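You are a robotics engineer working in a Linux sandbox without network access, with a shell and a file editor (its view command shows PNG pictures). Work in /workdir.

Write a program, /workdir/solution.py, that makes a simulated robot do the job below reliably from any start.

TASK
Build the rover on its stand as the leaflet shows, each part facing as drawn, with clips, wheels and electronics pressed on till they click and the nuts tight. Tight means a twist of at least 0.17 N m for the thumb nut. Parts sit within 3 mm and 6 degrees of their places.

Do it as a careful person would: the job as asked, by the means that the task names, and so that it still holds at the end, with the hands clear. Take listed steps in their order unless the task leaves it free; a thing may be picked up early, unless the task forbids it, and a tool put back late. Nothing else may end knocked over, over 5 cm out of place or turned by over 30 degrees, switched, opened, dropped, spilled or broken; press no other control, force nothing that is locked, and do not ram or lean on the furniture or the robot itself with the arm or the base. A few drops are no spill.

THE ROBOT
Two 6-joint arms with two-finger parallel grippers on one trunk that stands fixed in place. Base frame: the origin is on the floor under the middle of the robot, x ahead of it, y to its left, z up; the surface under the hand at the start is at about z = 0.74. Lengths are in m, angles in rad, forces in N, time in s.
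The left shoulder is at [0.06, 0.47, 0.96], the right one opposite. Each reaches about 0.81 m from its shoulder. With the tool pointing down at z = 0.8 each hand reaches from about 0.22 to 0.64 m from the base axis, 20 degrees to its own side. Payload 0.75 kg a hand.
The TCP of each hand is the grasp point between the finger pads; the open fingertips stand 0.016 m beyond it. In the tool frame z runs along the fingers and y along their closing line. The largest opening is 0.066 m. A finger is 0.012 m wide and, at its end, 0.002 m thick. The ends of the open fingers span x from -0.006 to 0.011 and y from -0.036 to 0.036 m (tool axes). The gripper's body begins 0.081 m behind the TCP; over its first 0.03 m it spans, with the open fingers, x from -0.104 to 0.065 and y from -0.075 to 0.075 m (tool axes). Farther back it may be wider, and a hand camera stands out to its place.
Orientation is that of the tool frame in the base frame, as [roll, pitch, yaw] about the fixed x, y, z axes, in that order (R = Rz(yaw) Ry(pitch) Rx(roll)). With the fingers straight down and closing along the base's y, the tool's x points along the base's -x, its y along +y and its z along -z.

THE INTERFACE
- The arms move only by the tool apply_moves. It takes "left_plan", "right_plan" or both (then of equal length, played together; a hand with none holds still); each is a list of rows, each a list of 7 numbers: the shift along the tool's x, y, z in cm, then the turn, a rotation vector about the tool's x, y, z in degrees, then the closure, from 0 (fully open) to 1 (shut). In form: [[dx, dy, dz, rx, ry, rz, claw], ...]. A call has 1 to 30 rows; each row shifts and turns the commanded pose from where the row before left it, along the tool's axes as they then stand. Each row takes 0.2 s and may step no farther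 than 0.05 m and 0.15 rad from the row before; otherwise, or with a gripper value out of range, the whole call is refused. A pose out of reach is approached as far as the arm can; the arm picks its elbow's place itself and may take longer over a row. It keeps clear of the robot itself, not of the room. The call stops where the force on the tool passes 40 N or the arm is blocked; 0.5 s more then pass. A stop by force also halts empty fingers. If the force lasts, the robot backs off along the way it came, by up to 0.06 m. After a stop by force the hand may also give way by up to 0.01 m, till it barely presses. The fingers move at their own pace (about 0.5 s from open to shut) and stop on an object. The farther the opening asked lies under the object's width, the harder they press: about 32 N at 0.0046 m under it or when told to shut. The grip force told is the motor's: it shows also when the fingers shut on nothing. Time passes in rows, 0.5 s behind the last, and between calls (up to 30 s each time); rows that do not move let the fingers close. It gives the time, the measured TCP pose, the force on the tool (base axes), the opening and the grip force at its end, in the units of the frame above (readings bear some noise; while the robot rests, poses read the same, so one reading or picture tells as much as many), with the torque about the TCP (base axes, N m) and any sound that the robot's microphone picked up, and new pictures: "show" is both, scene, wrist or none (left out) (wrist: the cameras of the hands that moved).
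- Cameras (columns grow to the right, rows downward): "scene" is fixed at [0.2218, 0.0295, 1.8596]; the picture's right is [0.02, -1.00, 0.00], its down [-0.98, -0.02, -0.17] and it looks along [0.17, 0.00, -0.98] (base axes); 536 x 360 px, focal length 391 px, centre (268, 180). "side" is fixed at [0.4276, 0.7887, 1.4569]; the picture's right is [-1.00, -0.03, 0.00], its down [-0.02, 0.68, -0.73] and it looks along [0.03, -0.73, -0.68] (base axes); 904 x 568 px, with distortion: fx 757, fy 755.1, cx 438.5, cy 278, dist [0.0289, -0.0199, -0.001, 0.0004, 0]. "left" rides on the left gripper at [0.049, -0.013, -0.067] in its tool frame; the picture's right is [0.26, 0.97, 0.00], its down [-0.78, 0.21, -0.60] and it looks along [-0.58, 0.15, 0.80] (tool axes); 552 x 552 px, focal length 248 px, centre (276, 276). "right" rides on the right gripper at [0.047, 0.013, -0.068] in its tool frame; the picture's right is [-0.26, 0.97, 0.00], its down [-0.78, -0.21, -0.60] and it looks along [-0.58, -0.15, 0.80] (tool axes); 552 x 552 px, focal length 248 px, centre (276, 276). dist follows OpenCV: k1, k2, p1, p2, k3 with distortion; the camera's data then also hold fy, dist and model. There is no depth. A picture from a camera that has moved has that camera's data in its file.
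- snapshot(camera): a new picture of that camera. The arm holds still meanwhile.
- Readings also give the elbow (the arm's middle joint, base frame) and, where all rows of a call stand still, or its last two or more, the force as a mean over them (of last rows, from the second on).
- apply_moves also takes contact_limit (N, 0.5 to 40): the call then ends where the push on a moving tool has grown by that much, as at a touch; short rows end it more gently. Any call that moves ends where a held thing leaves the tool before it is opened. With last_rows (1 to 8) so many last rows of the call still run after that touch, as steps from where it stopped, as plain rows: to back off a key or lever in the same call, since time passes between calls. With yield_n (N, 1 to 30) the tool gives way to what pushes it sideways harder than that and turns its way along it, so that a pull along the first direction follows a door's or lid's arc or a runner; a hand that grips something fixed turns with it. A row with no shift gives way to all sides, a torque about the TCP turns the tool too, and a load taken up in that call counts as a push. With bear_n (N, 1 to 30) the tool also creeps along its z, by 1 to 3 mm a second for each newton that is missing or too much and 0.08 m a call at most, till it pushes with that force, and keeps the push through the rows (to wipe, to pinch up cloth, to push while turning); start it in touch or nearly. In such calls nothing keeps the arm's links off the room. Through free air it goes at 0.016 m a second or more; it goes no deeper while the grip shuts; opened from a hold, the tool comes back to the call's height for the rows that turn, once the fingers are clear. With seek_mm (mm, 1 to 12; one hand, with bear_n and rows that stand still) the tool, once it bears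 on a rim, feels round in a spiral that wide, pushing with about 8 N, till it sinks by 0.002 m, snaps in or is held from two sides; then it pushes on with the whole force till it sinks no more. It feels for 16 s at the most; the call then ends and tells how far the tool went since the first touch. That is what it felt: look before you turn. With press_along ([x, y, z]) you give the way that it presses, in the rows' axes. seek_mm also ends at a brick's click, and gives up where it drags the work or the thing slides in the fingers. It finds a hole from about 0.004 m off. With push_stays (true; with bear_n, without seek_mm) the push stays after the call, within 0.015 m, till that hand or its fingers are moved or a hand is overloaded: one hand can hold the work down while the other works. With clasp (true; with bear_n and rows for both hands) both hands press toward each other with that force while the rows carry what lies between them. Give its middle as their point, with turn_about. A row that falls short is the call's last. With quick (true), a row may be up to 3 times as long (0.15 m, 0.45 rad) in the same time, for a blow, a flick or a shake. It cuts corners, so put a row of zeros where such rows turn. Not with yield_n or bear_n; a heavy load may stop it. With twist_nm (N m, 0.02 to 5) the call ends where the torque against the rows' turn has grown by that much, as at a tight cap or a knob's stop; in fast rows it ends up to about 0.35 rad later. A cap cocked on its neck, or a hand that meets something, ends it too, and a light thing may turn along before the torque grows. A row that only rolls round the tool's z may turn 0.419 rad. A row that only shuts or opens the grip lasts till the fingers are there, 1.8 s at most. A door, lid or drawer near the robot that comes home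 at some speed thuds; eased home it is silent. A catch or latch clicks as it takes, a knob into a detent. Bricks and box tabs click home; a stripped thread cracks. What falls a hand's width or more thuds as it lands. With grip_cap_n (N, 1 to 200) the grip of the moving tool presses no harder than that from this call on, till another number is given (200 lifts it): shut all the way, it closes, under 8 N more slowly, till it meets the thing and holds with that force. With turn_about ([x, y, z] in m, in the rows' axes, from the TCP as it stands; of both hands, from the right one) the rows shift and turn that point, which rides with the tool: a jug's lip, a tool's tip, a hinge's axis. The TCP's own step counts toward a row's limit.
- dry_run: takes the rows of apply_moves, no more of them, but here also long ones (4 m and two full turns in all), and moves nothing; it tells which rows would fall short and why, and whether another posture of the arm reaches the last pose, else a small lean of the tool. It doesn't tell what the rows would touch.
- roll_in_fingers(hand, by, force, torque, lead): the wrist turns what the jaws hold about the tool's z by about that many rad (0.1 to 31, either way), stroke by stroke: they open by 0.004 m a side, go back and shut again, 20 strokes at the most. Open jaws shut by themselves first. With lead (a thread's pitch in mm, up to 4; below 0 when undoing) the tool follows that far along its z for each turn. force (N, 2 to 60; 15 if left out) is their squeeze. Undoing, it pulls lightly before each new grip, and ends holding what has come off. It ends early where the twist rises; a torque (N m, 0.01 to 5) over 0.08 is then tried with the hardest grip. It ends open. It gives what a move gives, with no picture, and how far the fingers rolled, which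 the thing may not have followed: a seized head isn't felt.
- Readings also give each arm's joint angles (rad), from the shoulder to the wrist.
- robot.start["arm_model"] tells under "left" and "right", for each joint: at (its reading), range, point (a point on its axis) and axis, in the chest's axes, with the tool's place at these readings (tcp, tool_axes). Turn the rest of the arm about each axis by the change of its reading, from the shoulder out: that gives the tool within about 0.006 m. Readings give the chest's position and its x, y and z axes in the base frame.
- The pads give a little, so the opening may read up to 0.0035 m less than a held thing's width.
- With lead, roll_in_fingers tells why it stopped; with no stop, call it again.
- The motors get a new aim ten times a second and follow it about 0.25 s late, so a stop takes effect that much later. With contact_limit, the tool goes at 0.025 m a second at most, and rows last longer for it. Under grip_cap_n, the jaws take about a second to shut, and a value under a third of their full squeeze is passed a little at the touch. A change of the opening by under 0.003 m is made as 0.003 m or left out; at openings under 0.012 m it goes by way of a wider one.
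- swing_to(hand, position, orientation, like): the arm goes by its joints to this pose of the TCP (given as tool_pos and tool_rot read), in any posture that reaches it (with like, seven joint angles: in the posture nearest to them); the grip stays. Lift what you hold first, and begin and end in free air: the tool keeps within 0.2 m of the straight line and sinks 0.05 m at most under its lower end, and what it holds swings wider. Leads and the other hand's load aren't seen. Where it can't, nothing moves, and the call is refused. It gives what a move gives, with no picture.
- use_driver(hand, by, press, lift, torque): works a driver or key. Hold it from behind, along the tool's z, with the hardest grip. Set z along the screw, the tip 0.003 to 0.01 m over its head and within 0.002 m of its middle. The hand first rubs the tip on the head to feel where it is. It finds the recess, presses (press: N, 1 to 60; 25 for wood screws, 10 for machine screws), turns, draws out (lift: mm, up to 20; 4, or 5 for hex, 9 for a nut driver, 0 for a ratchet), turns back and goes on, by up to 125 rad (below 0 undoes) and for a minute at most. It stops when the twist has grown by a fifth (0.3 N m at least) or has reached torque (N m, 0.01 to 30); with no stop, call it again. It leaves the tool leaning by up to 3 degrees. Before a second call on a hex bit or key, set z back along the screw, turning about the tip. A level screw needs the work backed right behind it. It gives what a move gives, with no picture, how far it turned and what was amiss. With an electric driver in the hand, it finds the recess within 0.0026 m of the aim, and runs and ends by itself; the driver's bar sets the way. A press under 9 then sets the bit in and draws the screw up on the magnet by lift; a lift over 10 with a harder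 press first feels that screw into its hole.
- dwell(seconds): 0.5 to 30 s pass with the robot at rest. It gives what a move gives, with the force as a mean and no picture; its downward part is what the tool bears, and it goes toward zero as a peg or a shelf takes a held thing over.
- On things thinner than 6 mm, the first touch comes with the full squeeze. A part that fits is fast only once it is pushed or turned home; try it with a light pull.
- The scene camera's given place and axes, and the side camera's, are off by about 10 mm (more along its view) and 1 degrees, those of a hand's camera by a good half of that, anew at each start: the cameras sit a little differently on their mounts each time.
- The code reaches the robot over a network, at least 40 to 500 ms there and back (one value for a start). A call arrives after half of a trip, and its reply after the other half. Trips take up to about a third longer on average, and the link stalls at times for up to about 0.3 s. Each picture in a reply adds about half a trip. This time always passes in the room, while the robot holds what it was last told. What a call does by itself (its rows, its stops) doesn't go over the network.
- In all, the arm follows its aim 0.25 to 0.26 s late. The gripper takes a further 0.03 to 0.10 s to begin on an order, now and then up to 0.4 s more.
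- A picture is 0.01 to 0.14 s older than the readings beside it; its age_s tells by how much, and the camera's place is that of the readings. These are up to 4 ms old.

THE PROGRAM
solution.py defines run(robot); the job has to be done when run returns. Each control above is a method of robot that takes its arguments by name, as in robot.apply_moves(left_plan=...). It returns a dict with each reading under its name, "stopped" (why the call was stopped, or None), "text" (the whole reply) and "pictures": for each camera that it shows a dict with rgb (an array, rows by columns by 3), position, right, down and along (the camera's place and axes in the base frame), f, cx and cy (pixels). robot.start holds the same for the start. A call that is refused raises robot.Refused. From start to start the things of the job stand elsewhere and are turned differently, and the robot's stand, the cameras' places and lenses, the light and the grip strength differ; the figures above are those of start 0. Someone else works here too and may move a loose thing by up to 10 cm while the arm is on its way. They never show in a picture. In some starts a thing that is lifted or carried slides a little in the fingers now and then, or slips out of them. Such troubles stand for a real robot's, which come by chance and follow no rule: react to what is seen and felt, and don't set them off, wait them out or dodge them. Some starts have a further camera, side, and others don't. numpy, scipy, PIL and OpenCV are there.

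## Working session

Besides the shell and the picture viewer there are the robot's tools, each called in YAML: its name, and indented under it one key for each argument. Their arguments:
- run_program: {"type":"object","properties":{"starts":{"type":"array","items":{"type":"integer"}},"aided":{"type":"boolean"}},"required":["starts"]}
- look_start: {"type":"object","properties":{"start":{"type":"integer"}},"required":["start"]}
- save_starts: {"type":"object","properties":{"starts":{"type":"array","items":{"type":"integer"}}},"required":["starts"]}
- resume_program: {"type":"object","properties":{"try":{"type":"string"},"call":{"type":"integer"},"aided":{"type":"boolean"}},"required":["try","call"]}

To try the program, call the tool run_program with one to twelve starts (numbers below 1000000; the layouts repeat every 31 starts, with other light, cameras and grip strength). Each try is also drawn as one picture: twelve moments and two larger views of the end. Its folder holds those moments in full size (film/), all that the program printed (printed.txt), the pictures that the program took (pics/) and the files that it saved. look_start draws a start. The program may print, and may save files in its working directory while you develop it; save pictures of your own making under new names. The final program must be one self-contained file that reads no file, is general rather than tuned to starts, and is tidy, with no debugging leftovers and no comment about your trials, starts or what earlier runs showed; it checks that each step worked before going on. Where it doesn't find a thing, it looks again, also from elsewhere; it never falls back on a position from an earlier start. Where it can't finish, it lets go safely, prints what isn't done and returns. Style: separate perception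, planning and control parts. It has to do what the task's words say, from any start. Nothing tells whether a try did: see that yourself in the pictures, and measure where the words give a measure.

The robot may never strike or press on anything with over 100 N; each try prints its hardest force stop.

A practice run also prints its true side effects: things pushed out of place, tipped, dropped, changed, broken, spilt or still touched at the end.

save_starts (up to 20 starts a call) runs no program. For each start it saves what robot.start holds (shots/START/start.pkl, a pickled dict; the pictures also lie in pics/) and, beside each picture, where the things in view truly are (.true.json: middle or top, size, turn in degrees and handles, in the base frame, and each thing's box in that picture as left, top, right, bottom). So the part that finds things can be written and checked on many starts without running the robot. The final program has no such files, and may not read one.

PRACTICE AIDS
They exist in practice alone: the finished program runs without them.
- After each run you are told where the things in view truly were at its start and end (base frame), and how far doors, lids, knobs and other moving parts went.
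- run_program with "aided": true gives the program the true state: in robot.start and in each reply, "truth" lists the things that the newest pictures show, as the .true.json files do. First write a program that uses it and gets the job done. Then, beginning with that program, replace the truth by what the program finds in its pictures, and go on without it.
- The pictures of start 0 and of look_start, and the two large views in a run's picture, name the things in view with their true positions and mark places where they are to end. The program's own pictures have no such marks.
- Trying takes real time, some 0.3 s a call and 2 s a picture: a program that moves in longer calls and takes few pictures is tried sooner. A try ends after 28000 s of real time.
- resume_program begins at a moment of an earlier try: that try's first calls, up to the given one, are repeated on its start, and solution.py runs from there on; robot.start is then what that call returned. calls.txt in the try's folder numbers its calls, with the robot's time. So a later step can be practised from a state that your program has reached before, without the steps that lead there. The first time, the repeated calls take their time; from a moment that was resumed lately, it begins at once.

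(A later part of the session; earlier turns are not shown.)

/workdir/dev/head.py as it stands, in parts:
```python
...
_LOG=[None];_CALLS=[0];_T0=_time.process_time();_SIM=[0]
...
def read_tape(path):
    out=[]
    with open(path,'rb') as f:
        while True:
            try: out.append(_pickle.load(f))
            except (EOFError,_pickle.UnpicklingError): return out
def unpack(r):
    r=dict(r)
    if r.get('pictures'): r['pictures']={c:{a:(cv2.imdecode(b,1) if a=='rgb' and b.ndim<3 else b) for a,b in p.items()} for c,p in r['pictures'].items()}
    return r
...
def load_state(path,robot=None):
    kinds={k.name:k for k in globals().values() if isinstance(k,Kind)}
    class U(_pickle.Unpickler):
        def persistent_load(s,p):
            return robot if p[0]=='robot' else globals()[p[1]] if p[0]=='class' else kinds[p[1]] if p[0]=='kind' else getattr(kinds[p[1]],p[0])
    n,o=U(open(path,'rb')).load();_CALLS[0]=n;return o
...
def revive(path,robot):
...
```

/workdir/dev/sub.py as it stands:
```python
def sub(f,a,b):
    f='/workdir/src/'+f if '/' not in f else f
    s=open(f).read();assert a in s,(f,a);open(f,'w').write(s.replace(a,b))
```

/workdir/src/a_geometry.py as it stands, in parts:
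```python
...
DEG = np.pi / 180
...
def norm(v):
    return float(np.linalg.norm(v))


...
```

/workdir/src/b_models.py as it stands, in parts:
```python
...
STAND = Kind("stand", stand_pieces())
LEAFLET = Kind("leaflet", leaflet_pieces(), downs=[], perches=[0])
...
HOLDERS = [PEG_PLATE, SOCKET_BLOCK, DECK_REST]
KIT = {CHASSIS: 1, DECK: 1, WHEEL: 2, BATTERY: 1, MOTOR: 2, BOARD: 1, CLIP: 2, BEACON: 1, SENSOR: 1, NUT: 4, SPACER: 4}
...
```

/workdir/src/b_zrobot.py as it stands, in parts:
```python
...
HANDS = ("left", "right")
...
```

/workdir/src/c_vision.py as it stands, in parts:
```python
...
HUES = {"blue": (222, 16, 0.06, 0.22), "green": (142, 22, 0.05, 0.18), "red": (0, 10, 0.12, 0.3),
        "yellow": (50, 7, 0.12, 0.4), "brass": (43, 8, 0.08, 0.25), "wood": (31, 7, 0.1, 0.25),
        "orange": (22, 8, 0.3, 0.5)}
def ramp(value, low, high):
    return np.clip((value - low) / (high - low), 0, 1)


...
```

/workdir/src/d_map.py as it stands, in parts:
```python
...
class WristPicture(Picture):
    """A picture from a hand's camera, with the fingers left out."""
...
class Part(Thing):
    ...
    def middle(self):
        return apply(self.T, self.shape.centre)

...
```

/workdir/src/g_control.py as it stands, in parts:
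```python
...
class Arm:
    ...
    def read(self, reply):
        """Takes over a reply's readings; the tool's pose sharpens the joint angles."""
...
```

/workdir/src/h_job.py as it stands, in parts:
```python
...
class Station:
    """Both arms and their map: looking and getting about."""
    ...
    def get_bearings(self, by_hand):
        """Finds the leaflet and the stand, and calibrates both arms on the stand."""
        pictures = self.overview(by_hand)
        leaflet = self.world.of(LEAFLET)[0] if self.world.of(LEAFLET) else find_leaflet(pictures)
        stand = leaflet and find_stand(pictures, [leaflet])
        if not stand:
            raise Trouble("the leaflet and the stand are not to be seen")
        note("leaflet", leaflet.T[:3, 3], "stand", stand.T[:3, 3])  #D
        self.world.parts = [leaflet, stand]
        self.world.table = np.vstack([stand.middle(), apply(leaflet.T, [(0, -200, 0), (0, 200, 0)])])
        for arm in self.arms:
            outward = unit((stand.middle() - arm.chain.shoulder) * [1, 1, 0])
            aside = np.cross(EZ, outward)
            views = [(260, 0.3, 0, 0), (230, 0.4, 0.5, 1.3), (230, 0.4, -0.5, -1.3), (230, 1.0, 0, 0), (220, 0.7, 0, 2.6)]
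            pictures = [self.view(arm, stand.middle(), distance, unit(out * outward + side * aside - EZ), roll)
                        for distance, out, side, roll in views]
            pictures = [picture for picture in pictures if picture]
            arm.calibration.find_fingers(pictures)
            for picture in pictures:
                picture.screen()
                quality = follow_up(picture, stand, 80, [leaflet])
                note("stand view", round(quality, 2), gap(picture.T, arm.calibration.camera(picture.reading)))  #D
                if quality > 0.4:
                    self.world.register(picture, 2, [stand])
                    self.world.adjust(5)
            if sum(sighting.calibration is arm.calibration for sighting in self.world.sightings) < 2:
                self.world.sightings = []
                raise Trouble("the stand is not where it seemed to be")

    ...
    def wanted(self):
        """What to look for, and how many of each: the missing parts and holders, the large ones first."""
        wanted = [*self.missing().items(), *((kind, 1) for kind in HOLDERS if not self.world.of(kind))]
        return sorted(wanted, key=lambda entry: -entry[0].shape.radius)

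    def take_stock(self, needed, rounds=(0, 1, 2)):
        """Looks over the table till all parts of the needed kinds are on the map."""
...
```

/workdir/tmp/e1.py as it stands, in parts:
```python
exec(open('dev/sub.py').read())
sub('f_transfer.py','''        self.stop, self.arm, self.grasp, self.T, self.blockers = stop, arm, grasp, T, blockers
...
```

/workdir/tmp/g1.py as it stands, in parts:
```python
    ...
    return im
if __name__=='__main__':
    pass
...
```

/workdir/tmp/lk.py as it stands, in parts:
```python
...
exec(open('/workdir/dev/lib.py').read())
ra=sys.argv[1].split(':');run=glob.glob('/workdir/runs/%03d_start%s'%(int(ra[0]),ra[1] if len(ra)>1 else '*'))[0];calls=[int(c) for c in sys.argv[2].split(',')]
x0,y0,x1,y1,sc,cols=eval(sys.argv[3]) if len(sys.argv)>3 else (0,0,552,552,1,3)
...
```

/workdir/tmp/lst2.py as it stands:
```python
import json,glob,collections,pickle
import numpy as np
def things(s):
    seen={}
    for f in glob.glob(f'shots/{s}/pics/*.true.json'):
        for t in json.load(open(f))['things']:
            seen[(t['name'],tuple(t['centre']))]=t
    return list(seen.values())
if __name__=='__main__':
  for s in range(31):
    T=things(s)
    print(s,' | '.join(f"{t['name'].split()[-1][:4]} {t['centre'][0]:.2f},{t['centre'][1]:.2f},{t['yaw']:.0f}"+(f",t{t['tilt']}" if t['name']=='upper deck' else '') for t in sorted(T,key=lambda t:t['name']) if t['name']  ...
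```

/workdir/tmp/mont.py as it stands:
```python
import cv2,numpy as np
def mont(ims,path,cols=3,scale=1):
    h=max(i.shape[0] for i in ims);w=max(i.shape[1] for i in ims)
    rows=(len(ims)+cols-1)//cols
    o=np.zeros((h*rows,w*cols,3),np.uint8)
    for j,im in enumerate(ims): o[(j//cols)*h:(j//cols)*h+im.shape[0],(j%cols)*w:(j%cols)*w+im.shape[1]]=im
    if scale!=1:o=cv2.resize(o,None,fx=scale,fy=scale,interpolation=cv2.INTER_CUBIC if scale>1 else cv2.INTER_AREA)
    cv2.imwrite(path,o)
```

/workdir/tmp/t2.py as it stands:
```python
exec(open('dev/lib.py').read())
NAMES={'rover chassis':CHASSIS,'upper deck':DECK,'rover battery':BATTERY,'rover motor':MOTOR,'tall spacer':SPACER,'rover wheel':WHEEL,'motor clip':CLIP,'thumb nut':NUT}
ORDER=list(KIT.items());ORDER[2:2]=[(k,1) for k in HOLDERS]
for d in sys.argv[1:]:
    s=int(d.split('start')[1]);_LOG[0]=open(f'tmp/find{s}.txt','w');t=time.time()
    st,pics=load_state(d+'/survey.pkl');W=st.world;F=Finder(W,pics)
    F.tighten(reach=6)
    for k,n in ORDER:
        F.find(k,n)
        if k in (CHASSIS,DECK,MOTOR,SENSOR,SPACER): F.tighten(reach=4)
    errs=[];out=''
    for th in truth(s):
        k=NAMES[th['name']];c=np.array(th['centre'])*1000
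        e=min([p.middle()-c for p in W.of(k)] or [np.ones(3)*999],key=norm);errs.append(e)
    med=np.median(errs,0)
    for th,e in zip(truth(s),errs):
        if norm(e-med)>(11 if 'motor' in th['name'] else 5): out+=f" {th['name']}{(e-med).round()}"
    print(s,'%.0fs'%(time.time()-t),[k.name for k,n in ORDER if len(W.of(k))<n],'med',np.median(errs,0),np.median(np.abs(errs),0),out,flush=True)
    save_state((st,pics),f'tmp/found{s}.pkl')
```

View /workdir/tmp/b.png

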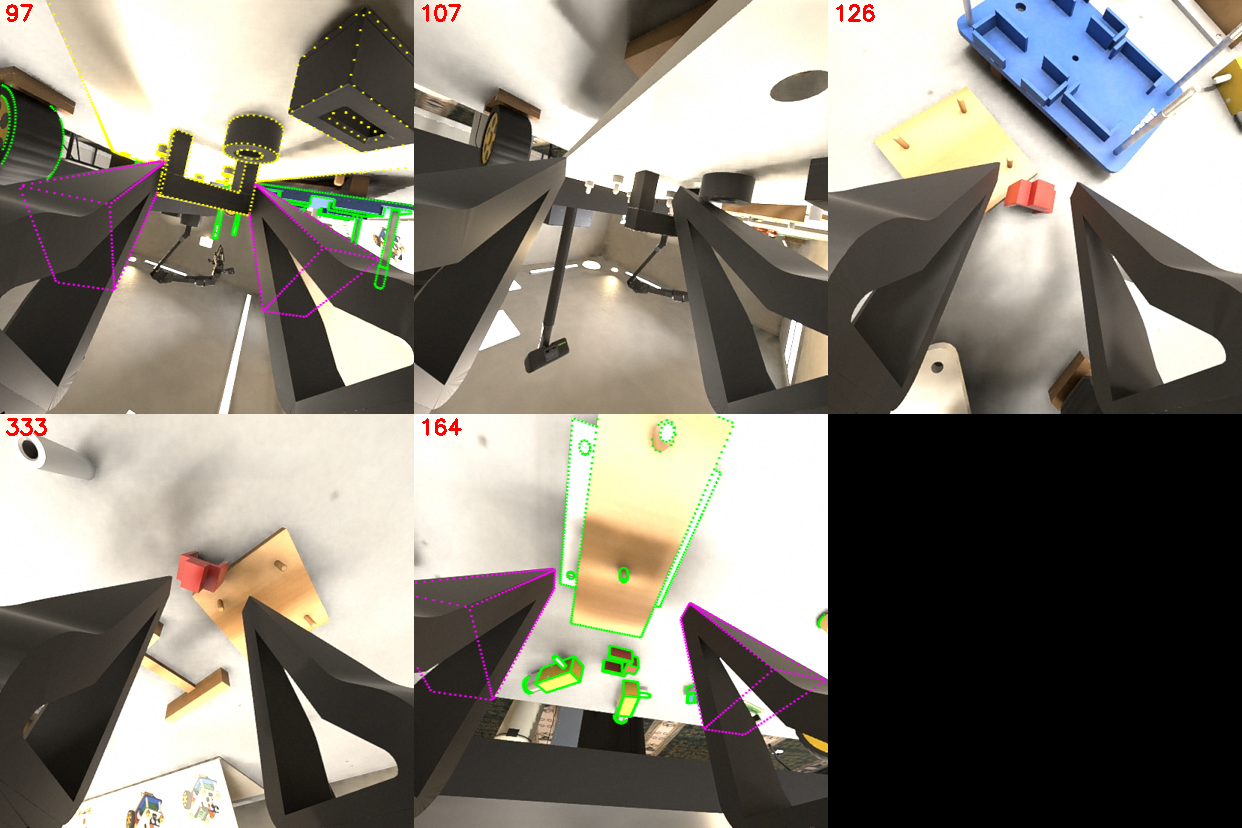

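View /workdir/tmp/c.png

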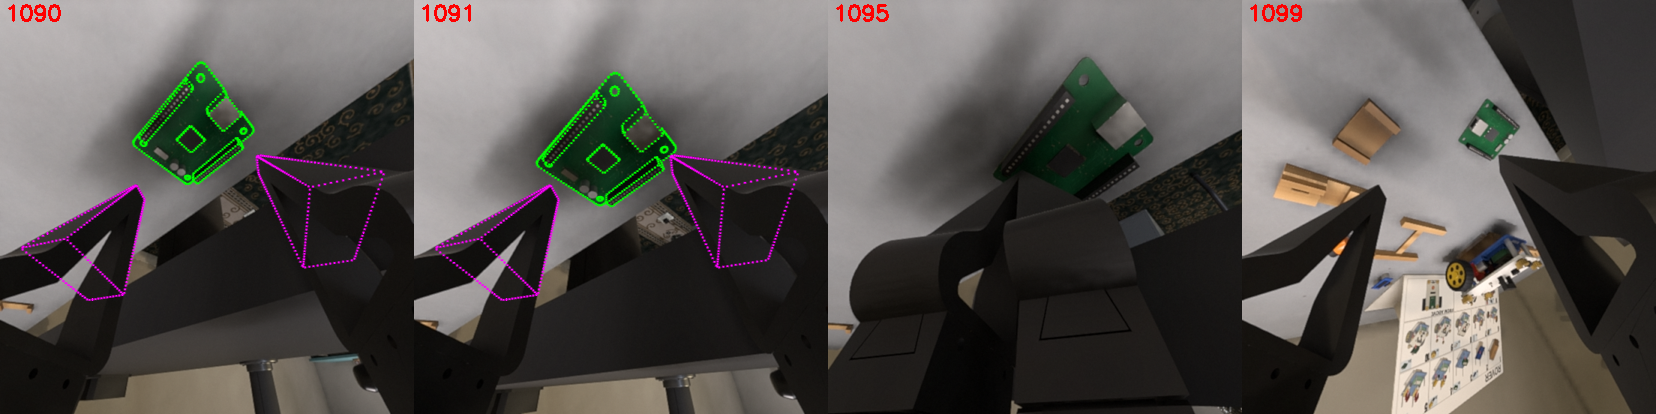

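```bash
cd /workdir; grep -a "^\[\(9[0-9]\|10[0-9]\|110\) " runs/040_start61/log.txt | grep -av "observe\|examine" | sed -E 's/ [0-9]+s cpu[0-9]+\]/]/; s/  +/ /g' | cut -c1-200; grep -a "peg plate" runs/040_start61/log.txt | head -8 | cut -c1-150;  python3 tmp/lk.py 40:61 99,101,102,110 "(0,0,552,552,0.75,4)"; sed -n 1,135p src/c_vision.py
```

```text
[90] pinpoint upper deck 0.48 1.4
[94] at grasp [-0.38 -0.53 1.16]
[95] opening 0 44.4 26.9
[95] settle 0.48 [-1.22 -1.16 0.17 -0.18 -1.06 -0.01] pinch at [ 2.46 -0.07 11.3 ]
[96] load upper deck 0.41 [-0.06 0.11 0.17 -0.02 -0.03 -0.07] free [-0.06 0.12 0.18 -0.02 -0.02 -0.09] 0.41
[97] load upper deck 0.48 [-0.29 0.1 0.45 -0.04 -0.87 0.18] free [-0.2 0.08 0.18 -0.06 -0.87 0.1 ] 0.49
[99] STOPPED left stopped in row 4 (left hand): the held thing left the tool; the commanded pose is now the measured one
[99] TROUBLE the arm was stopped
[100] plan upper deck 7.1 | l w44 [440. 465. 744.] tilt 53 | l w44 [440. 465. 744.] tilt 5 | l w44 [473. 101. 830.] tilt 5 
[102] load upper deck 0.03 [ 0.1 0.16 -0.04 -0.18 -0.03 0.16] free [ 4.77 -0.84 -3. 0.9 13.83 -2.8 ] 0.08
[102] LOAD UNSEEN
[106] opening 55 55.3 0.0
[107] pinpoint upper deck 0.08 6.5
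[107] TROUBLE the upper deck is not where it was
[54 213s cpu61] examine peg plate [ 437.05 -240.46  748.  ] 5 [0.28 0.24 0.17]
[54 213s cpu62] examine peg plate [ 346.58 -586.92  748.  ] 5 [0.1  0.12 0.12]
[54 213s cpu63] examine peg plate [ 469.67 -585.95  748.  ] 5 [0.13 0.11 0.11]
[88 328s cpu110] examine peg plate [ 598.59 -608.05  748.  ] 5 [0.15 0.14 0.14]
[88 328s cpu111] examine peg plate [ 502.9  -616.76  748.  ] 5 [0.13 0.12 0.11]
[88 328s cpu112] examine peg plate [ 398.1  -613.71  748.  ] 4 [0.15 0.13 0.13]
[134 509s cpu154] examine peg plate [505.23 450.28 748.  ] 4 [0.46 0.25 0.27]
[134 509s cpu154] found peg plate 0.46 [494.82 439.11 749.48]
no picture 99
no picture 101
# ======================================================================================
# Perception: pictures, and models fitted to them
# ======================================================================================

MATERIALS = ["blue", "green", "red", "yellow", "brass", "wood", "orange", "black", "white", "metal", "hole", "other"]
MATERIAL = {name: number for number, name in enumerate(MATERIALS)}
UNKNOWN = MATERIAL["other"]
# hue and its spread in degrees, and the saturations between which the colour becomes certain
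HUES = {"blue": (222, 16, 0.06, 0.22), "green": (142, 22, 0.05, 0.18), "red": (0, 10, 0.12, 0.3),
        "yellow": (50, 7, 0.12, 0.4), "brass": (43, 8, 0.08, 0.25), "wood": (31, 7, 0.1, 0.25),
        "orange": (22, 8, 0.3, 0.5)}


def ramp(value, low, high):
    return np.clip((value - low) / (high - low), 0, 1)


def likeness(colours, glare):
    """How much colours (the bare table being 1, 1, 1) look like each material. Brass may shine up to the glare."""
    r, g, b = np.moveaxis(colours, -1, 0)
    x, y, level = r - (g + b) / 2, (g - b) * 0.866, colours.max(-1)
    hue, saturation = np.arctan2(y, x), np.hypot(x, y) / (level + 0.15)
    grey = 1 - ramp(saturation, 0.12, 0.25)
    table = {name: np.exp(-0.5 * (wrap(hue - centre * DEG) / (spread * DEG)) ** 2) * ramp(saturation, low, high)
             for name, (centre, spread, low, high) in HUES.items()}
    shine = np.maximum(ramp(colours.min(-1), 1.05, 1.3), ramp(np.minimum(r / glare[0], g / glare[1]), 0.9, 0.96))
    table["brass"] = np.maximum(table["brass"], shine)
    table["black"] = grey * (1 - ramp(level, 0.4, 0.7))
    table["white"] = grey * ramp(level, 0.55, 1.05)
    table["metal"] = grey * ramp(level, 0.1, 0.3)
    table["hole"] = table["other"] = np.ones_like(level)
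    return np.stack([table[name] for name in MATERIALS], -1).astype(np.float32)


class Frame:
    """A pose that a fit may adjust."""

    def __init__(self, T):
        self.T = np.array(T, float)


class Picture(Frame):
    """A camera's picture; T is the camera's pose (x right, y down, z along)."""

    SCALE = np.float32(8192)

    def __init__(self, data):
        super().__init__(pose(np.array(data["position"]) * 1000,
                              orthonormal(np.array([data["right"], data["down"], data["along"]]).T)))
        self.f, self.centre = float(data["f"]), np.array([data["cx"], data["cy"]]) - 0.5
        rgb = np.ascontiguousarray(data["rgb"])
        if data.get("dist") is not None:
            lens = np.array([[self.f, 0, self.centre[0]], [0, data.get("fy", self.f), self.centre[1]], [0, 0, 1]])
            plain = lens.copy()
            plain[1, 1] = self.f
            rgb = cv2.undistort(rgb, lens, np.array(data["dist"], float), None, plain)
        self.rgb = rgb  #D
        self.size, self.hidden, self.riders = np.array(rgb.shape[1::-1]), np.zeros(rgb.shape[:2], np.uint8), []
        smooth = cv2.GaussianBlur(rgb.astype(np.float32), (0, 0), 0.6)
        table = self.table_colour(smooth)
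        self.levels = (smooth / table * self.SCALE).astype(np.uint16)
        self.glare = np.maximum(np.percentile(smooth[::3, ::3], 99.8, axis=(0, 1)), 232) / table

    def table_colour(self, smooth):
        v, u = np.mgrid[4:self.size[1]:8, 4:self.size[0]:8]
        uv = np.c_[u.ravel(), v.ravel()]
        colours, spot = smooth[uv[:, 1], uv[:, 0]] + 1, self.on_level(uv, TABLE_Z)
        usable = (np.ptp(colours, axis=1) < 0.3 * colours.max(1)) & (colours.mean(1) > 70)
        central = usable & (np.abs(spot[:, 0] - 480) < 260) & (np.abs(spot[:, 1]) < 600)
        colours = colours[central if central.sum() > 150 else usable]
        if len(colours) < 20:
            return np.full(3, 170, np.float32)
        level = colours.mean(1)
        return (np.median(colours / level[:, None], axis=0) * np.percentile(level, 65)).astype(np.float32)

    def project(self, points):
        local = apply(inv(self.T), points)
        return local[..., :2] / np.maximum(local[..., 2:], 1e-3) * self.f + self.centre

    def rays(self, uv):
        flat = (np.asarray(uv, float) - self.centre) / self.f
        return unit(np.concatenate([flat, np.ones_like(flat[..., :1])], -1)) @ self.T[:3, :3].T

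    def on_level(self, uv, z):
        rays = self.rays(uv)
        return self.T[:3, 3] + rays * ((z - self.T[2, 3]) / np.minimum(rays[..., 2], -1e-3))[..., None]

    def shows(self, uv, margin=2):
        inside = ((uv > margin) & (uv < self.size - 1 - margin)).all(-1)
        u, v = np.moveaxis(np.clip(np.rint(uv), 0, self.size - 1).astype(int), -1, 0)
        return inside & (self.hidden[v, u] == 0)

    def sample(self, uv):
        levels = cv2.remap(self.levels, uv.astype(np.float32), None, cv2.INTER_LINEAR, borderMode=cv2.BORDER_REPLICATE)
        return levels / self.SCALE

    def cover(self, things, margin):
        """The pixels that things cover, widened by a margin."""
        mask = np.zeros_like(self.hidden)
        for thing in things:
            for solid in thing.shape.solids:
                corners = apply(thing.T, solid.corners)
                uv = self.project(corners[(corners - self.T[:3, 3]) @ self.T[:3, 2] > 2])
                if len(uv) > 2:
                    cv2.fillConvexPoly(mask, cv2.convexHull(np.clip(np.rint(uv), -9999, 9999).astype(np.int32)), 1)
        return cv2.dilate(mask, cv2.getStructuringElement(cv2.MORPH_ELLIPSE, (2 * margin + 1,) * 2))

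    def share_seen(self, thing):
        """How much of a thing lies in the picture and outside its hidden parts."""
        points = apply(thing.T, thing.shape.points[::max(1, len(thing.shape.points) // 40)])
        return float((self.shows(self.project(points)) & ((points - self.T[:3, 3]) @ self.T[:3, 2] > 15)).mean())


class Thing(Frame):
    """A shape at a pose."""

    def __init__(self, shape, T, part=None):
        super().__init__(T)
        self.shape, self.part = shape, part


def cast(things, origin, rays):
    """First hits of unit rays: distance, thing, solid, material and normal."""
    distance, normal = np.full(len(rays), np.inf), np.zeros((len(rays), 3))
    which, solid, material = np.full(len(rays), -1), np.full(len(rays), -1), np.full(len(rays), UNKNOWN)
    for number, thing in enumerate(things):
        to = apply(thing.T, thing.shape.centre) - origin
        ahead = rays @ to
        index = np.flatnonzero(to @ to - thing.shape.radius ** 2 < ahead * np.abs(ahead))
        if len(index):
            d, owner, n = thing.shape.cast(apply(inv(thing.T), origin), rays[index] @ thing.T[:3, :3])
            hit = d < distance[index]
            index, owner = index[hit], owner[hit]
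            distance[index], which[index], solid[index] = d[hit], number, owner
            material[index] = np.array([MATERIAL[s.material] for s in thing.shape.solids])[owner]
```

View /workdir/tmp/a.png

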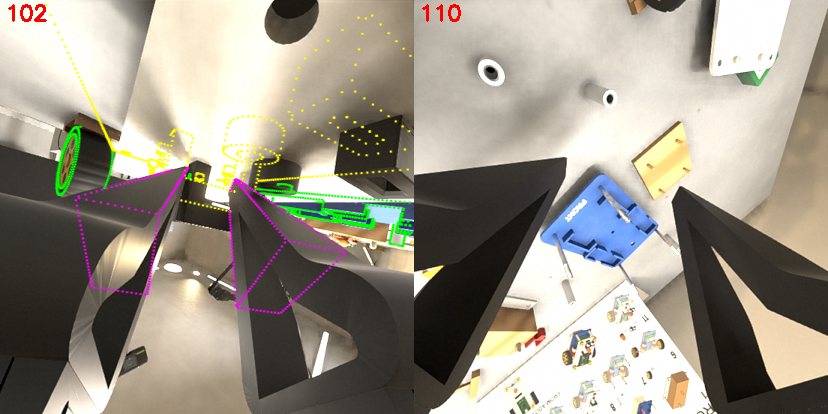

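```bash
cd /workdir; python3 - <<'E'
exec(open('/workdir/dev/lib.py').read())
tape={t[0]:t for t in read_tape('runs/040_start61/tape.pkl')}
for c in range(96,107):
    n,name,k,r=tape[c]
    print(c,name,len(k.get('left_plan',[])),np.round(np.array(r['left_tool_pos'])*1000,1),r['left_width'],r['left_gripper_force'],r.get('heard'),r['stopped'])
E
grep -ah "left the tool" runs/0[34]*/log.txt | wc -l; sed -n 135,367p src/c_vision.py
```

```text
96 apply_moves 10 [582.5 -41.9 816.6] 0.0444 27.2 None None
97 apply_moves 30 [458.  479.5 798. ] 0.0444 26.8 None None
98 apply_moves 5 [459.7 479.7 796.7] 0.0444 26.7 None None
99 apply_moves 7 [460.9 482.  787.2] 0.035 26.9 None stopped in row 4 (left hand): the held thing left the tool; the commanded pose is now the measured one
100 apply_moves 2 [460.6 481.7 787.9] 0.0232 26.4 None None
101 swing_to 0 [460.8 481.8 787.9] 0.0232 26.6 None None
102 apply_moves 16 [458.3 472.1 793.7] 0.023 26.5 None None
103 apply_moves 6 [461.5 472.3 787.4] 0.0226 26.8 None None
104 apply_moves 5 [462.6 472.5 786.7] 0.0224 27.4 None None
105 apply_moves 2 [462.4 472.4 787.9] 0.0224 27.2 None None
106 apply_moves 2 [462.4 473.  787.5] 0.0553 0.0 None None
6
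            material[index] = np.array([MATERIAL[s.material] for s in thing.shape.solids])[owner]
            normal[index] = n[hit] @ thing.T[:3, :3].T
    return distance, which, solid, material, normal


class Outline:
    """The edges of one thing that a picture should show, and where they are found in it."""

    def __init__(self, picture, thing, others=(), most=900):
        self.picture, self.thing = picture, thing
        shape, eye = thing.shape, picture.T[:3, 3]
        to_eye = apply(inv(thing.T), eye) - shape.points
        front1, front2 = (shape.n1 * to_eye).sum(1) > 0, (shape.n2 * to_eye).sum(1) > 0
        index = np.flatnonzero((front1 != front2) | (front1 & shape.sharp))
        points = apply(thing.T, shape.points[index])
        index = index[picture.shows(picture.project(points)) & ((points - eye) @ picture.T[:3, 2] > 15)]
        thinning = max(1.0, len(index) / (2 * most))
        index = index[np.arange(0, len(index) - 0.5, thinning).astype(int)]
        points = apply(thing.T, shape.points[index])
        uv = picture.project(points)
        tangent = picture.project(points + shape.tangents[index] @ thing.T[:3, :3].T) - uv
        length = np.linalg.norm(tangent, axis=1) * shape.length[index] * thinning
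        normal = unit(tangent[:, ::-1] * [1, -1])
        riders = [Thing(rider.shape, picture.T @ rider.T) for rider in picture.riders]
        hits = cast([thing] + [o for o in others if o is not thing] + riders, eye,
                    picture.rays(np.vstack([uv + 0.6 * normal, uv - 0.6 * normal])))
        distance, which, solid, material, facing = (h.reshape(2, len(index), *h.shape[1:]) for h in hits)
        depth = np.linalg.norm(points - eye, axis=1)
        own = (which == 0) & (solid == shape.owner[index])
        slack = 0.7 + 2.5 * depth / picture.f
        seen = own.any(0) & (distance > depth - slack).all(0) & (length > 0.2)
        same = (material[0] == material[1]) & ((facing[0] * facing[1]).sum(1) > 0.85)
        step = np.ptp(np.minimum(distance, 1e4), axis=0) > 2 * slack
        keep = seen & (~same | step)
        faint = np.where(same, 0.3, np.where(material[0] == material[1], 0.6, 1.0))
        faint = faint * np.where((np.abs(points[:, 2] - TABLE_Z) < 2.5) & (material == UNKNOWN).any(0), 0.4, 1)
        self.index, self.normal, self.material = index[keep], normal[keep], material[:, keep]
        self.weight = (np.minimum(length, 4) / 3 * faint)[keep]
        self.found, self.strength = np.zeros((keep.sum(), 1, 2)), np.zeros((keep.sum(), 1))

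    def points(self):
        return apply(self.thing.T, self.thing.shape.points[self.index])

    def search(self, reach):
        """Collects the likely places of each edge point within reach pixels across it."""
        if not len(self.index):
            return
        uv, normal = self.picture.project(self.points()), self.normal
        offsets = np.arange(-reach - 2.5, reach + 2.6, 0.5)
        line = uv[:, None] + offsets[:, None] * normal[:, None]
        aside = (normal[:, ::-1] * [1, -1])[:, None]
        colours = sum(self.picture.sample(line + k * aside) for k in (-1, 0, 1)) / 3
        change = colours[:, 2:] - colours[:, :-2]
        tint = change - change.mean(-1, keepdims=True)
        slope = np.sqrt((change ** 2).mean(-1) + 3 * (tint ** 2).mean(-1))
        before, here, after = slope[:, 2:-4], slope[:, 3:-3], slope[:, 4:-2]
        peak = (here > before) & (here >= after) & self.picture.shows(line[:, 4:-4], 1)
        best = np.argsort(-here * peak, axis=1)[:, :2 + int(reach / 2)]
        row = np.arange(len(uv))[:, None]
        before, here, after = before[row, best], here[row, best], after[row, best]
        place = offsets[best + 4] + 0.25 * np.clip((before - after) / np.minimum(before - 2 * here + after, -1e-6), -1, 1)
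        plus, minus = colours[row, best + 7], colours[row, best + 1]
        floor = 0.012 + 0.03 * (plus + minus).mean(-1) / 2
        self.strength = peak[row, best] * here ** 2 / (here ** 2 + floor ** 2) * self.agreement(plus, minus)
        self.found = uv[:, None] + place[..., None] * normal[:, None]

    def agreement(self, plus, minus):
        """How well the colours on both sides of an edge suit the materials expected there."""
        row, (a, b) = np.arange(len(plus)), self.material
        on_plus, on_minus = likeness(plus, self.picture.glare), likeness(minus, self.picture.glare)
        darker = (minus.mean(-1) - plus.mean(-1)) / (minus.mean(-1) + plus.mean(-1) + 0.1)
        tone = np.array([{"black": -2, "hole": -1, "white": 1}.get(name, 0) for name in MATERIALS])
        votes = np.sign(tone[b] - tone[a])[:, None] * np.clip(darker * 8, -1, 1) * 0.7
        for material, sign in ((a, 1), (b, -1)):
            coloured = (material < len(HUES))[:, None]
            votes = votes + coloured * sign * 2 * (on_plus[row, :, material] - on_minus[row, :, material])
        present = np.where((a == b)[:, None], np.maximum(on_plus[row, :, a], on_minus[row, :, a]),
                           on_plus[row, :, a] * 0.5 + on_minus[row, :, b] * 0.5)
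        expected = np.where((a == b) | ((tone[a] == tone[b]) & (np.minimum(a, b) >= len(HUES))), 0.7, 0.3)
        return np.clip(expected[:, None] + votes, 0.03, 1) * (0.2 + 0.8 * ramp(present, 0.1, 0.7))

    def misses(self, spread):
        """Each point's distance to its likeliest place in the picture, and the trust in that place."""
        miss = ((self.found - self.picture.project(self.points())[:, None]) * self.normal[:, None]).sum(-1)
        trust = self.strength * np.exp(-0.5 * (miss / spread) ** 2)
        row, best = np.arange(len(miss)), trust.argmax(1)
        return miss[row, best], trust[row, best]

    def pull(self):
        """Pixels across the edge for each mm that its point moves."""
        local = apply(inv(self.picture.T), self.points())
        inward = -(self.normal * local[:, :2]).sum(1) / local[:, 2]
        return (np.c_[self.normal, inward] * self.picture.f / local[:, 2:]) @ self.picture.T[:3, :3].T

    def quality(self):
        """The share of the expected edges that the picture bears out."""
        return float(self.weight @ self.misses(0.9)[1] / (self.weight.sum() + 1))

    def evidence(self):
        """The thing's pose as seen from the camera, and the information on it, in the thing's own axes."""
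        (miss, trust), T = self.misses(0.7), self.thing.T
        pull, weight = self.pull() @ T[:3, :3], np.sqrt(trust * self.weight) / 0.8
        rows = np.c_[pull, np.cross(self.thing.shape.points[self.index], pull)] * weight[:, None]
        information = rows.T @ rows
        step = np.linalg.solve(information + np.diag(np.repeat([4.0, 0.08], 3) ** -2), rows.T @ (miss * weight))
        return inv(self.picture.T) @ T @ pose(step[:3], rot(step[3:])), information


class Tie:
    """What is known of a frame's pose beforehand: relative to another frame, or to the base."""

    def __init__(self, frame, shift, turn, to=None, at=None):
        """shift, turn: how far it may be off, at the origin and in the axes of the pose at (else at its own origin)."""
        self.frame, self.to = frame, to or Frame(np.eye(4))
        self.relative = inv(self.to.T) @ frame.T
        at = pose(frame.T[:3, 3]) if at is None else at
        spread = np.r_[np.broadcast_to(shift, 3), np.broadcast_to(turn, 3)]
        self.weights = np.kron(np.eye(2), at[:3, :3].T) / spread[:, None] @ lever(at[:3, 3] - frame.T[:3, 3])


class Fit:
    """Adjusts frames so that the edges of things fall on their edges in pictures."""

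    def __init__(self, sights, ties, others=()):
        self.sights, self.ties = sights, ties
        self.frames = list({id(t.frame): t.frame for t in ties}.values())
        self.slot = {id(f): slice(6 * k, 6 * k + 6) for k, f in enumerate(self.frames)}
        self.others = list({id(t): t for t in [*others, *(thing for _, thing in sights)]}.values())
        self.outlines, self.information = [], np.eye(6 * len(self.frames))

    def run(self, reach=6, most=900):
        while True:
            self.outlines = [Outline(picture, thing, self.others, most) for picture, thing in self.sights]
            for outline in self.outlines:
                outline.search(max(reach, 2))
            for share in (0.6, 0.5, 0.4, 0.3):
                self.step(max(reach * share, 0.6))
            if reach <= 2:
                return self
            reach = max(reach * 0.5, 2)

    def rows(self, outline, spread):
        miss, trust = outline.misses(spread)
        pull, points = outline.pull(), outline.points()
        rows = np.zeros((len(miss), 6 * len(self.frames)))
        for frame, sign in ((outline.thing, 1), (outline.picture, -1)):
            if id(frame) in self.slot:
                rows[:, self.slot[id(frame)]] = sign * np.c_[pull, np.cross(points - frame.T[:3, 3], pull)]
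        weight = np.sqrt(trust * outline.weight) / (1.3 * spread)
        return rows * weight[:, None], miss * weight

    def tie_rows(self, tie):
        rows = np.zeros((6, 6 * len(self.frames)))
        rows[:, self.slot[id(tie.frame)]] = np.eye(6)
        if id(tie.to) in self.slot:
            rows[:, self.slot[id(tie.to)]] = -lever(tie.frame.T[:3, 3] - tie.to.T[:3, 3])
        return tie.weights @ rows, tie.weights @ gap(tie.frame.T, tie.to.T @ tie.relative)

    def step(self, spread):
        blocks = [self.rows(o, spread) for o in self.outlines if len(o.index)] + [self.tie_rows(t) for t in self.ties]
        self.information = sum(a.T @ a for a, _ in blocks)
        change = np.linalg.solve(self.information, sum(a.T @ b for a, b in blocks))
        for frame in self.frames:
            frame.T = twist(change[self.slot[id(frame)]], frame.T[:3, 3]) @ frame.T

    def quality(self, thing):
        """The share of a thing's expected edges that was found, and their length in pixels."""
        outlines = [o for o in self.outlines if o.thing is thing]
        lengths = np.array([3 * o.weight.sum() for o in outlines])
        return float(lengths @ [o.quality() for o in outlines] / (lengths.sum() + 1e-6)), float(lengths.sum())


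class Matcher:
    """Slides outlines over a part of a picture to find where they match best."""

    def __init__(self, picture, middle, half, slack=1.2):
        self.picture, self.half = picture, int(half)
        self.corner = np.rint(middle).astype(int) - self.half
        v, u = np.mgrid[:2 * self.half + 1, :2 * self.half + 1]
        uv = np.stack([u, v], -1) + self.corner
        colours, shown = picture.sample(uv), picture.shows(uv, 0)
        du, dv = cv2.Sobel(colours, -1, 1, 0) / 8, cv2.Sobel(colours, -1, 0, 1) / 8
        slopes = [np.sqrt(((du * np.cos(a) + dv * np.sin(a)) ** 2).mean(-1)) for a in np.arange(8) * np.pi / 8]
        floor = 0.008 + 0.02 * colours.mean(-1)
        self.edges = []
        for k in range(8):
            edge = np.maximum(slopes[k] - slopes[k - 4], 0)
            edge = np.where(shown, edge ** 2 / (edge ** 2 + floor ** 2), 0.3).astype(np.float32)
            self.edges.append(cv2.GaussianBlur(edge, (0, 0), slack))
        self.looks = np.where(shown, np.moveaxis(likeness(colours, picture.glare), -1, 0), 0.3).astype(np.float32)

    def best_shift(self, outline, reach):
        """The best score of an outline and its shift in pixels."""
        uv = self.picture.project(outline.points()) - self.corner
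        turn = np.rint(np.arctan2(outline.normal[:, 1], outline.normal[:, 0]) / np.pi * 8).astype(int) % 8
        spots = np.rint([uv, uv + 1.8 * outline.normal, uv - 1.8 * outline.normal]).astype(int)
        spots = np.clip(spots, reach, 2 * self.half - reach)
        total = np.zeros((2 * reach + 1,) * 2, np.float32)
        for k, (a, b) in enumerate(outline.material.T):
            here, plus, minus = ((slice(v - reach, v + reach + 1), slice(u - reach, u + reach + 1))
                                 for u, v in spots[:, k])
            if a == UNKNOWN:
                a, b, plus, minus = b, a, minus, plus
            if b != UNKNOWN:
                colour = (self.looks[a][plus] + self.looks[b][minus]) / 2
            elif a < len(HUES) or a == MATERIAL["black"]:
                colour = self.looks[a][plus] * (1 - 0.8 * self.looks[a][minus])
            else:
                colour = self.looks[a][plus]
            total += outline.weight[k] * (self.edges[turn[k]][here] + 0.2) * (colour + 0.15)
        v, u = np.unravel_index(total.argmax(), total.shape)
        return float(total[v, u] / (outline.weight.sum() + 3)), np.array([u - reach, v - reach])


def match_poses(picture, shape, poses, reach, others=(), level=True):
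    """Ranks poses of a shape, each shifted by up to reach mm (on its level, or across the view)."""
    middles = np.array([apply(T, shape.centre) for T in poses])
    local = apply(inv(picture.T), middles.mean(0))
    if local[2] < 20:
        return []
    scale = picture.f / local[2]
    pixels = int(np.clip(reach * scale, 2, 90))
    extent = (shape.radius + np.linalg.norm(middles - middles.mean(0), axis=1).max()) * scale * norm(local) / local[2]
    matcher = Matcher(picture, picture.project(middles.mean(0)), min(extent + pixels + 6, 420))
    ranked = []
    for T, middle in zip(poses, middles):
        outline = Outline(picture, Thing(shape, T), others, most=70)
        if len(outline.index) > 5:
            score, shift = matcher.best_shift(outline, pixels)
            uv, eye = picture.project(middle) + shift, picture.T[:3, 3]
            moved = picture.on_level(uv, middle[2]) if level else eye + picture.rays(uv) * norm(middle - eye)
            ranked.append((score, pose(moved - middle) @ T))
    return sorted(ranked, key=lambda entry: -entry[0])
```

```bash
cd /workdir; cat > tmp/d6.py <<'E'
exec(open('/workdir/dev/lib.py').read())
import re
for run in sorted(glob.glob('runs/038_start*'))+sorted(glob.glob('runs/040_start*')):
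    n=min(int(re.findall(r'state(\d+)',f)[0]) for f in glob.glob(run+'/state*.pkl'))
    st=load_state(f'{run}/state{n}.pkl');W=st.world
    log=open(run+'/log.txt',errors='ignore').read().split('\n')
    low=[' '.join(l.split('found ')[1].split(' [')[0].split()[-2:]) for l in log if '] found ' in l and int(l[1:].split()[0])<=n and float(l.split('found ')[1].split(' [')[0].split()[-1])<0.5]
    print(run[-2:],n,[k.name for k,c in Station.wanted(st)],low)
E
python3 tmp/d6.py; cat tmp/allfind.sh; ls dev tmp/*.py | tr '\n' ' '
```

```text
35 79 ['deck rest', 'thumb nut'] []
45 111 ['deck rest', 'wheel'] []
46 42 [] []
47 77 [] ['nut 0.48']
49 42 [] []
51 110 ['spacer'] []
52 43 ['deck rest'] []
53 78 [] ['nut 0.46']
31 76 ['thumb nut'] []
32 78 [] []
33 42 [] []
38 42 [] []
44 106 ['spacer'] []
48 79 ['deck rest'] []
55 42 ['deck rest'] []
56 43 ['deck rest'] []
58 43 ['deck rest'] ['spacer 0.49']
59 76 ['thumb nut'] []
60 42 [] []
61 88 ['deck rest', 'peg plate'] ['deck 0.45', 'board 0.42', 'spacer 0.48', 'spacer 0.41', 'spacer 0.47']
export OMP_NUM_THREADS=1 OPENBLAS_NUM_THREADS=1; (python3 tmp/t2.py runs/013_start{0,1,2,6,8} > tmp/o1.txt 2>&1 &  python3 tmp/t2.py runs/013_start{9,12,17,19,26} runs/012_start23 > tmp/o2.txt 2>&1; wait); cat tmp/o1.txt tmp/o2.txt; for s in 0 1 2 6 8 9 12 17 19 23 26; do grep found tmp/find$s.txt | sed 's/.*found //; s/\[.*//; s/thumb //;s/upper //' | grep -E "$1" | tr '\n' ' '; echo; done
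tmp/bp.py tmp/d1.py tmp/d2.py tmp/d3.py tmp/d4.py tmp/d5.py tmp/d6.py tmp/e1.py tmp/ed.py tmp/f1.py tmp/f2.py tmp/f3.py tmp/fr.py tmp/fr2.py tmp/fr3.py tmp/fr4.py tmp/fr5.py tmp/fr6.py tmp/g1.py tmp/g2.py tmp/g3.py tmp/g4.py tmp/k.py tmp/l1.py tmp/l2.py tmp/lk.py tmp/lst.py tmp/lst2.py tmp/mont.py tmp/mv.py tmp/p1.py tmp/p2.py tmp/q.py tmp/r6.py tmp/rect.py tmp/s1.py tmp/t1.py tmp/t2.py tmp/t3.py tmp/t4.py tmp/t5.py tmp/t6.py tmp/t7.py tmp/tail.py tmp/tri.py tmp/v.py  dev: cal_left.npy cal_right.npy fingers.pkl fit_battery.pkl fit_beacon.pkl fit_board.pkl fit_chassis.pkl fit_clip.pkl fit_deck.pkl fit_motor.pkl fit_nut.pkl fit_sensor.pkl fit_stand.pkl fit_wheel.pkl head.py lib.py mkstate.py models0.py plan_all.py plan_lib.py shapefit.py spot.py stands.pkl sub.py t_a.py t_b.py t_full.py t_meas.py t_nut.py t_survey.py tapelib.py x1.py x2.py x3.py x4.py x5.py x6.py xlib.py 
```

```bash
cd /workdir; cat > dev/refind.py <<'E'
# refind.py RUN:S ... : the finder again on the recorded survey pictures
exec(open('/workdir/dev/lib.py').read())
import re
def survey_of(spec):
    r,s=spec.split(':');run='/workdir/runs/%03d_start%s'%(int(r),s)
    n=min(int(re.findall(r'state(\d+)',f)[0]) for f in glob.glob(run+'/state*.pkl'))
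    st=revive(f'{run}/state{n}.pkl',None);log=open(run+'/log.txt',errors='ignore').read().split('\n')
    first=max(int(l[1:].split()[0]) for l in log if 'stand view' in l);ends=sorted({int(l[1:].split()[0]) for l in log if '] examine' in l and int(l[1:].split()[0])<=n})
    rounds=[[] for e in ends]
    for c,name,k,rep in read_tape(run+'/tape.pkl'):
        if first<c<=ends[-1] and rep.get('pictures'):
            rep=unpack(rep);hand=list(rep['pictures'])[0];arm=st.arms[HANDS.index(hand)];arm.read(rep)
            p=WristPicture(rep['pictures'][hand],arm.calibration,arm.reading,arm.opening,False);p.call=c
            rounds[int(np.searchsorted(ends,c))].append(p)
        if c>n: break
    return st,rounds
if __name__=='__main__':
  for spec in sys.argv[1:]:
    _LOG[0]=open(f'/workdir/tmp/refind{spec.split(":")[1]}.txt','w');t0=time.time()
    st,rounds=survey_of(spec);W=st.world;old=list(W.parts);W.parts=[p for p in W.parts if p.kind in (STAND,LEAFLET)];W.clutter=W.clutter[:1];W.around_deck=[]
    W.sightings=[s for s in W.sightings if s.part in W.parts];out=[]
    for k,pics in enumerate(rounds):
        st.survey=lambda n:pics;st.take_stock(list(KIT)+HOLDERS,(k,));out.append([f'{k.name}{c}' for k,c in st.wanted()])
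    new=[f'{p.kind.name}{p.middle().round()}' for p in W.parts if not any(o.kind is p.kind and norm(o.middle()-p.middle())<6 for o in old)]
    print(spec,out,'NEW',new,'%.0fs'%(time.time()-t0),flush=True)
E
cat > tmp/ed.py <<'E'
exec(open('dev/sub.py').read())
sub('src/c_vision.py', '''    """How much colours (the bare table being 1, 1, 1) look like each material. Brass may shine up to the glare."""''',
'''    """How much colours (the bare table being 1, 1, 1) look like each material.

    Where red reaches the glare, wood and orange turn toward yellow; brass may shine white.
    """''')
sub('src/c_vision.py', '''    shine = np.maximum(''', '''    yellowed = ramp(r / glare[0], 0.92, 0.97) * ramp(hue, 15 * DEG, 30 * DEG) * (1 - ramp(hue, 65 * DEG, 80 * DEG))
    for name in ("wood", "orange"):
        table[name] = np.maximum(table[name], yellowed * ramp(saturation, *HUES[name][2:]))
    shine = np.maximum(''')
E
python3 tmp/ed.py; export OMP_NUM_THREADS=1 OPENBLAS_NUM_THREADS=1; (python3 dev/refind.py 40:61 40:44 > tmp/o1.txt 2>&1 & python3 dev/refind.py 38:45 38:51 > tmp/o2.txt 2>&1; wait); cat tmp/o1.txt tmp/o2.txt; grep -a "examine wheel\|found wheel" tmp/refind45.txt | cut -c1-120;  grep -a "found" tmp/refind61.txt | cut -c1-120 | sed 's/.*found//' | tr '\n' ' '; grep -a "truly" runs/038_start45/printed.txt | cut -c1-200
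```

```text
40:61 [['deck rest1', 'motor1'], ['deck rest1']] NEW ['peg plate[483. 441. 750.]'] 47s
40:44 [[], [], []] NEW ['spacer[224.  67. 761.]'] 30s
38:45 [['deck rest1', 'wheel1'], ['deck rest1'], ['deck rest1']] NEW ['wheel[230. 281. 777.]'] 44s
38:51 [['deck rest1', 'spacer1'], ['spacer1'], ['spacer1']] NEW [] 57s
[111 0s cpu18] examine wheel [ 258.9  -294.82  778.  ] 5 [0.63 0.61]
[111 0s cpu18] examine wheel [ 598.95 -685.88  778.  ] 4 [0.13 0.13 0.13]
[111 0s cpu19] examine wheel [ 424.14 -184.24  778.  ] 3 [0.07 0.06 0.06]
[111 0s cpu20] examine wheel [453.17  85.16 778.  ] 5 [0.06 0.06 0.06]
[111 0s cpu20] examine wheel [510.95 -62.56 778.  ] 5 [0.07 0.07 0.07]
[111 0s cpu21] examine wheel [ 233.6  -290.65  778.  ] 5 [0.63 0.61 0.58]
[111 0s cpu21] found wheel 0.63 [ 261.54 -292.54  777.11]
[111 0s cpu36] examine wheel [ 246.97 -683.42  778.  ] 4 [0.18 0.18 0.18]
[111 0s cpu36] examine wheel [441.89 570.   778.  ] 5 [0.05 0.04 0.06]
[111 0s cpu37] examine wheel [ 646.29 -646.31  778.  ] 5 [0.06 0.06 0.05]
[111 0s cpu38] examine wheel [ 426.86 -191.4   778.  ] 4 [0.08 0.08 0.07]
[111 0s cpu38] examine wheel [ 513.7  -677.59  778.  ] 5 [0.13 0.14 0.12]
[111 0s cpu39] examine wheel [ 219.37 -296.69  778.  ] 3 [0.06 0.06 0.05]
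[111 0s cpu40] examine wheel [ 543.1  -701.27  778.  ] 5 [0.09 0.09 0.08]
[111 0s cpu40] examine wheel [ 599.9  -685.55  778.  ] 5 [0.13 0.12 0.11]
[111 0s cpu41] examine wheel [ 478.99 -684.58  778.  ] 5 [0.14 0.14 0.12]
[111 0s cpu42] examine wheel [ 391.5  -681.96  778.  ] 5 [0.1  0.12 0.12]
[111 0s cpu42] examine wheel [226.26 295.95 778.  ] 3 [0.54 0.64 0.52]
[111 0s cpu42] found wheel 0.64 [229.87 280.85 777.76]
 chassis 0.56 [499.5  319.6  783.03]  upper deck 0.58 [575.94 -67.55 768.13]  peg plate 0.56 [482.72 441.6  748.61]  socket block 0.71 [ 438.34 -243.5   750.01]  board 0.53 [ 280.95 -133.29  744.37]  motor 0.62 [286.19  38.77 749.72]  battery 0.78 [433.22 592.14 749.91]  wheel 0.65 [299.71 475.53 775.97]  wheel 0.59 [ 325.13 -225.39  775.61]  sensor 0.71 [324.42 -50.33 746.69]  clip 0.72 [361.14  72.64 747.76]  clip 0.71 [617.63  63.89 748.09]  spacer 0.51 [664.81 386.45 760.65]  spacer 0.49 [298.05 344.62 760.83]  spacer 0.42 [549.31 197.62 761.2 ]  spacer 0.41 [350.05 398.44 760.81]  beacon 0.61 [ 468.74 -332.78  750.65]  thumb nut 0.68 [ 353.79 -294.84  745.97]  thumb nut 0.66 [ 654.94 -271.8   746.69]  thumb nut 0.65 [ 531.02 -334.9   746.32]  thumb nut 0.62 [ 468.07 -108.19  746.09]  motor 0.58 [386.19 189.38 750.56] 
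```

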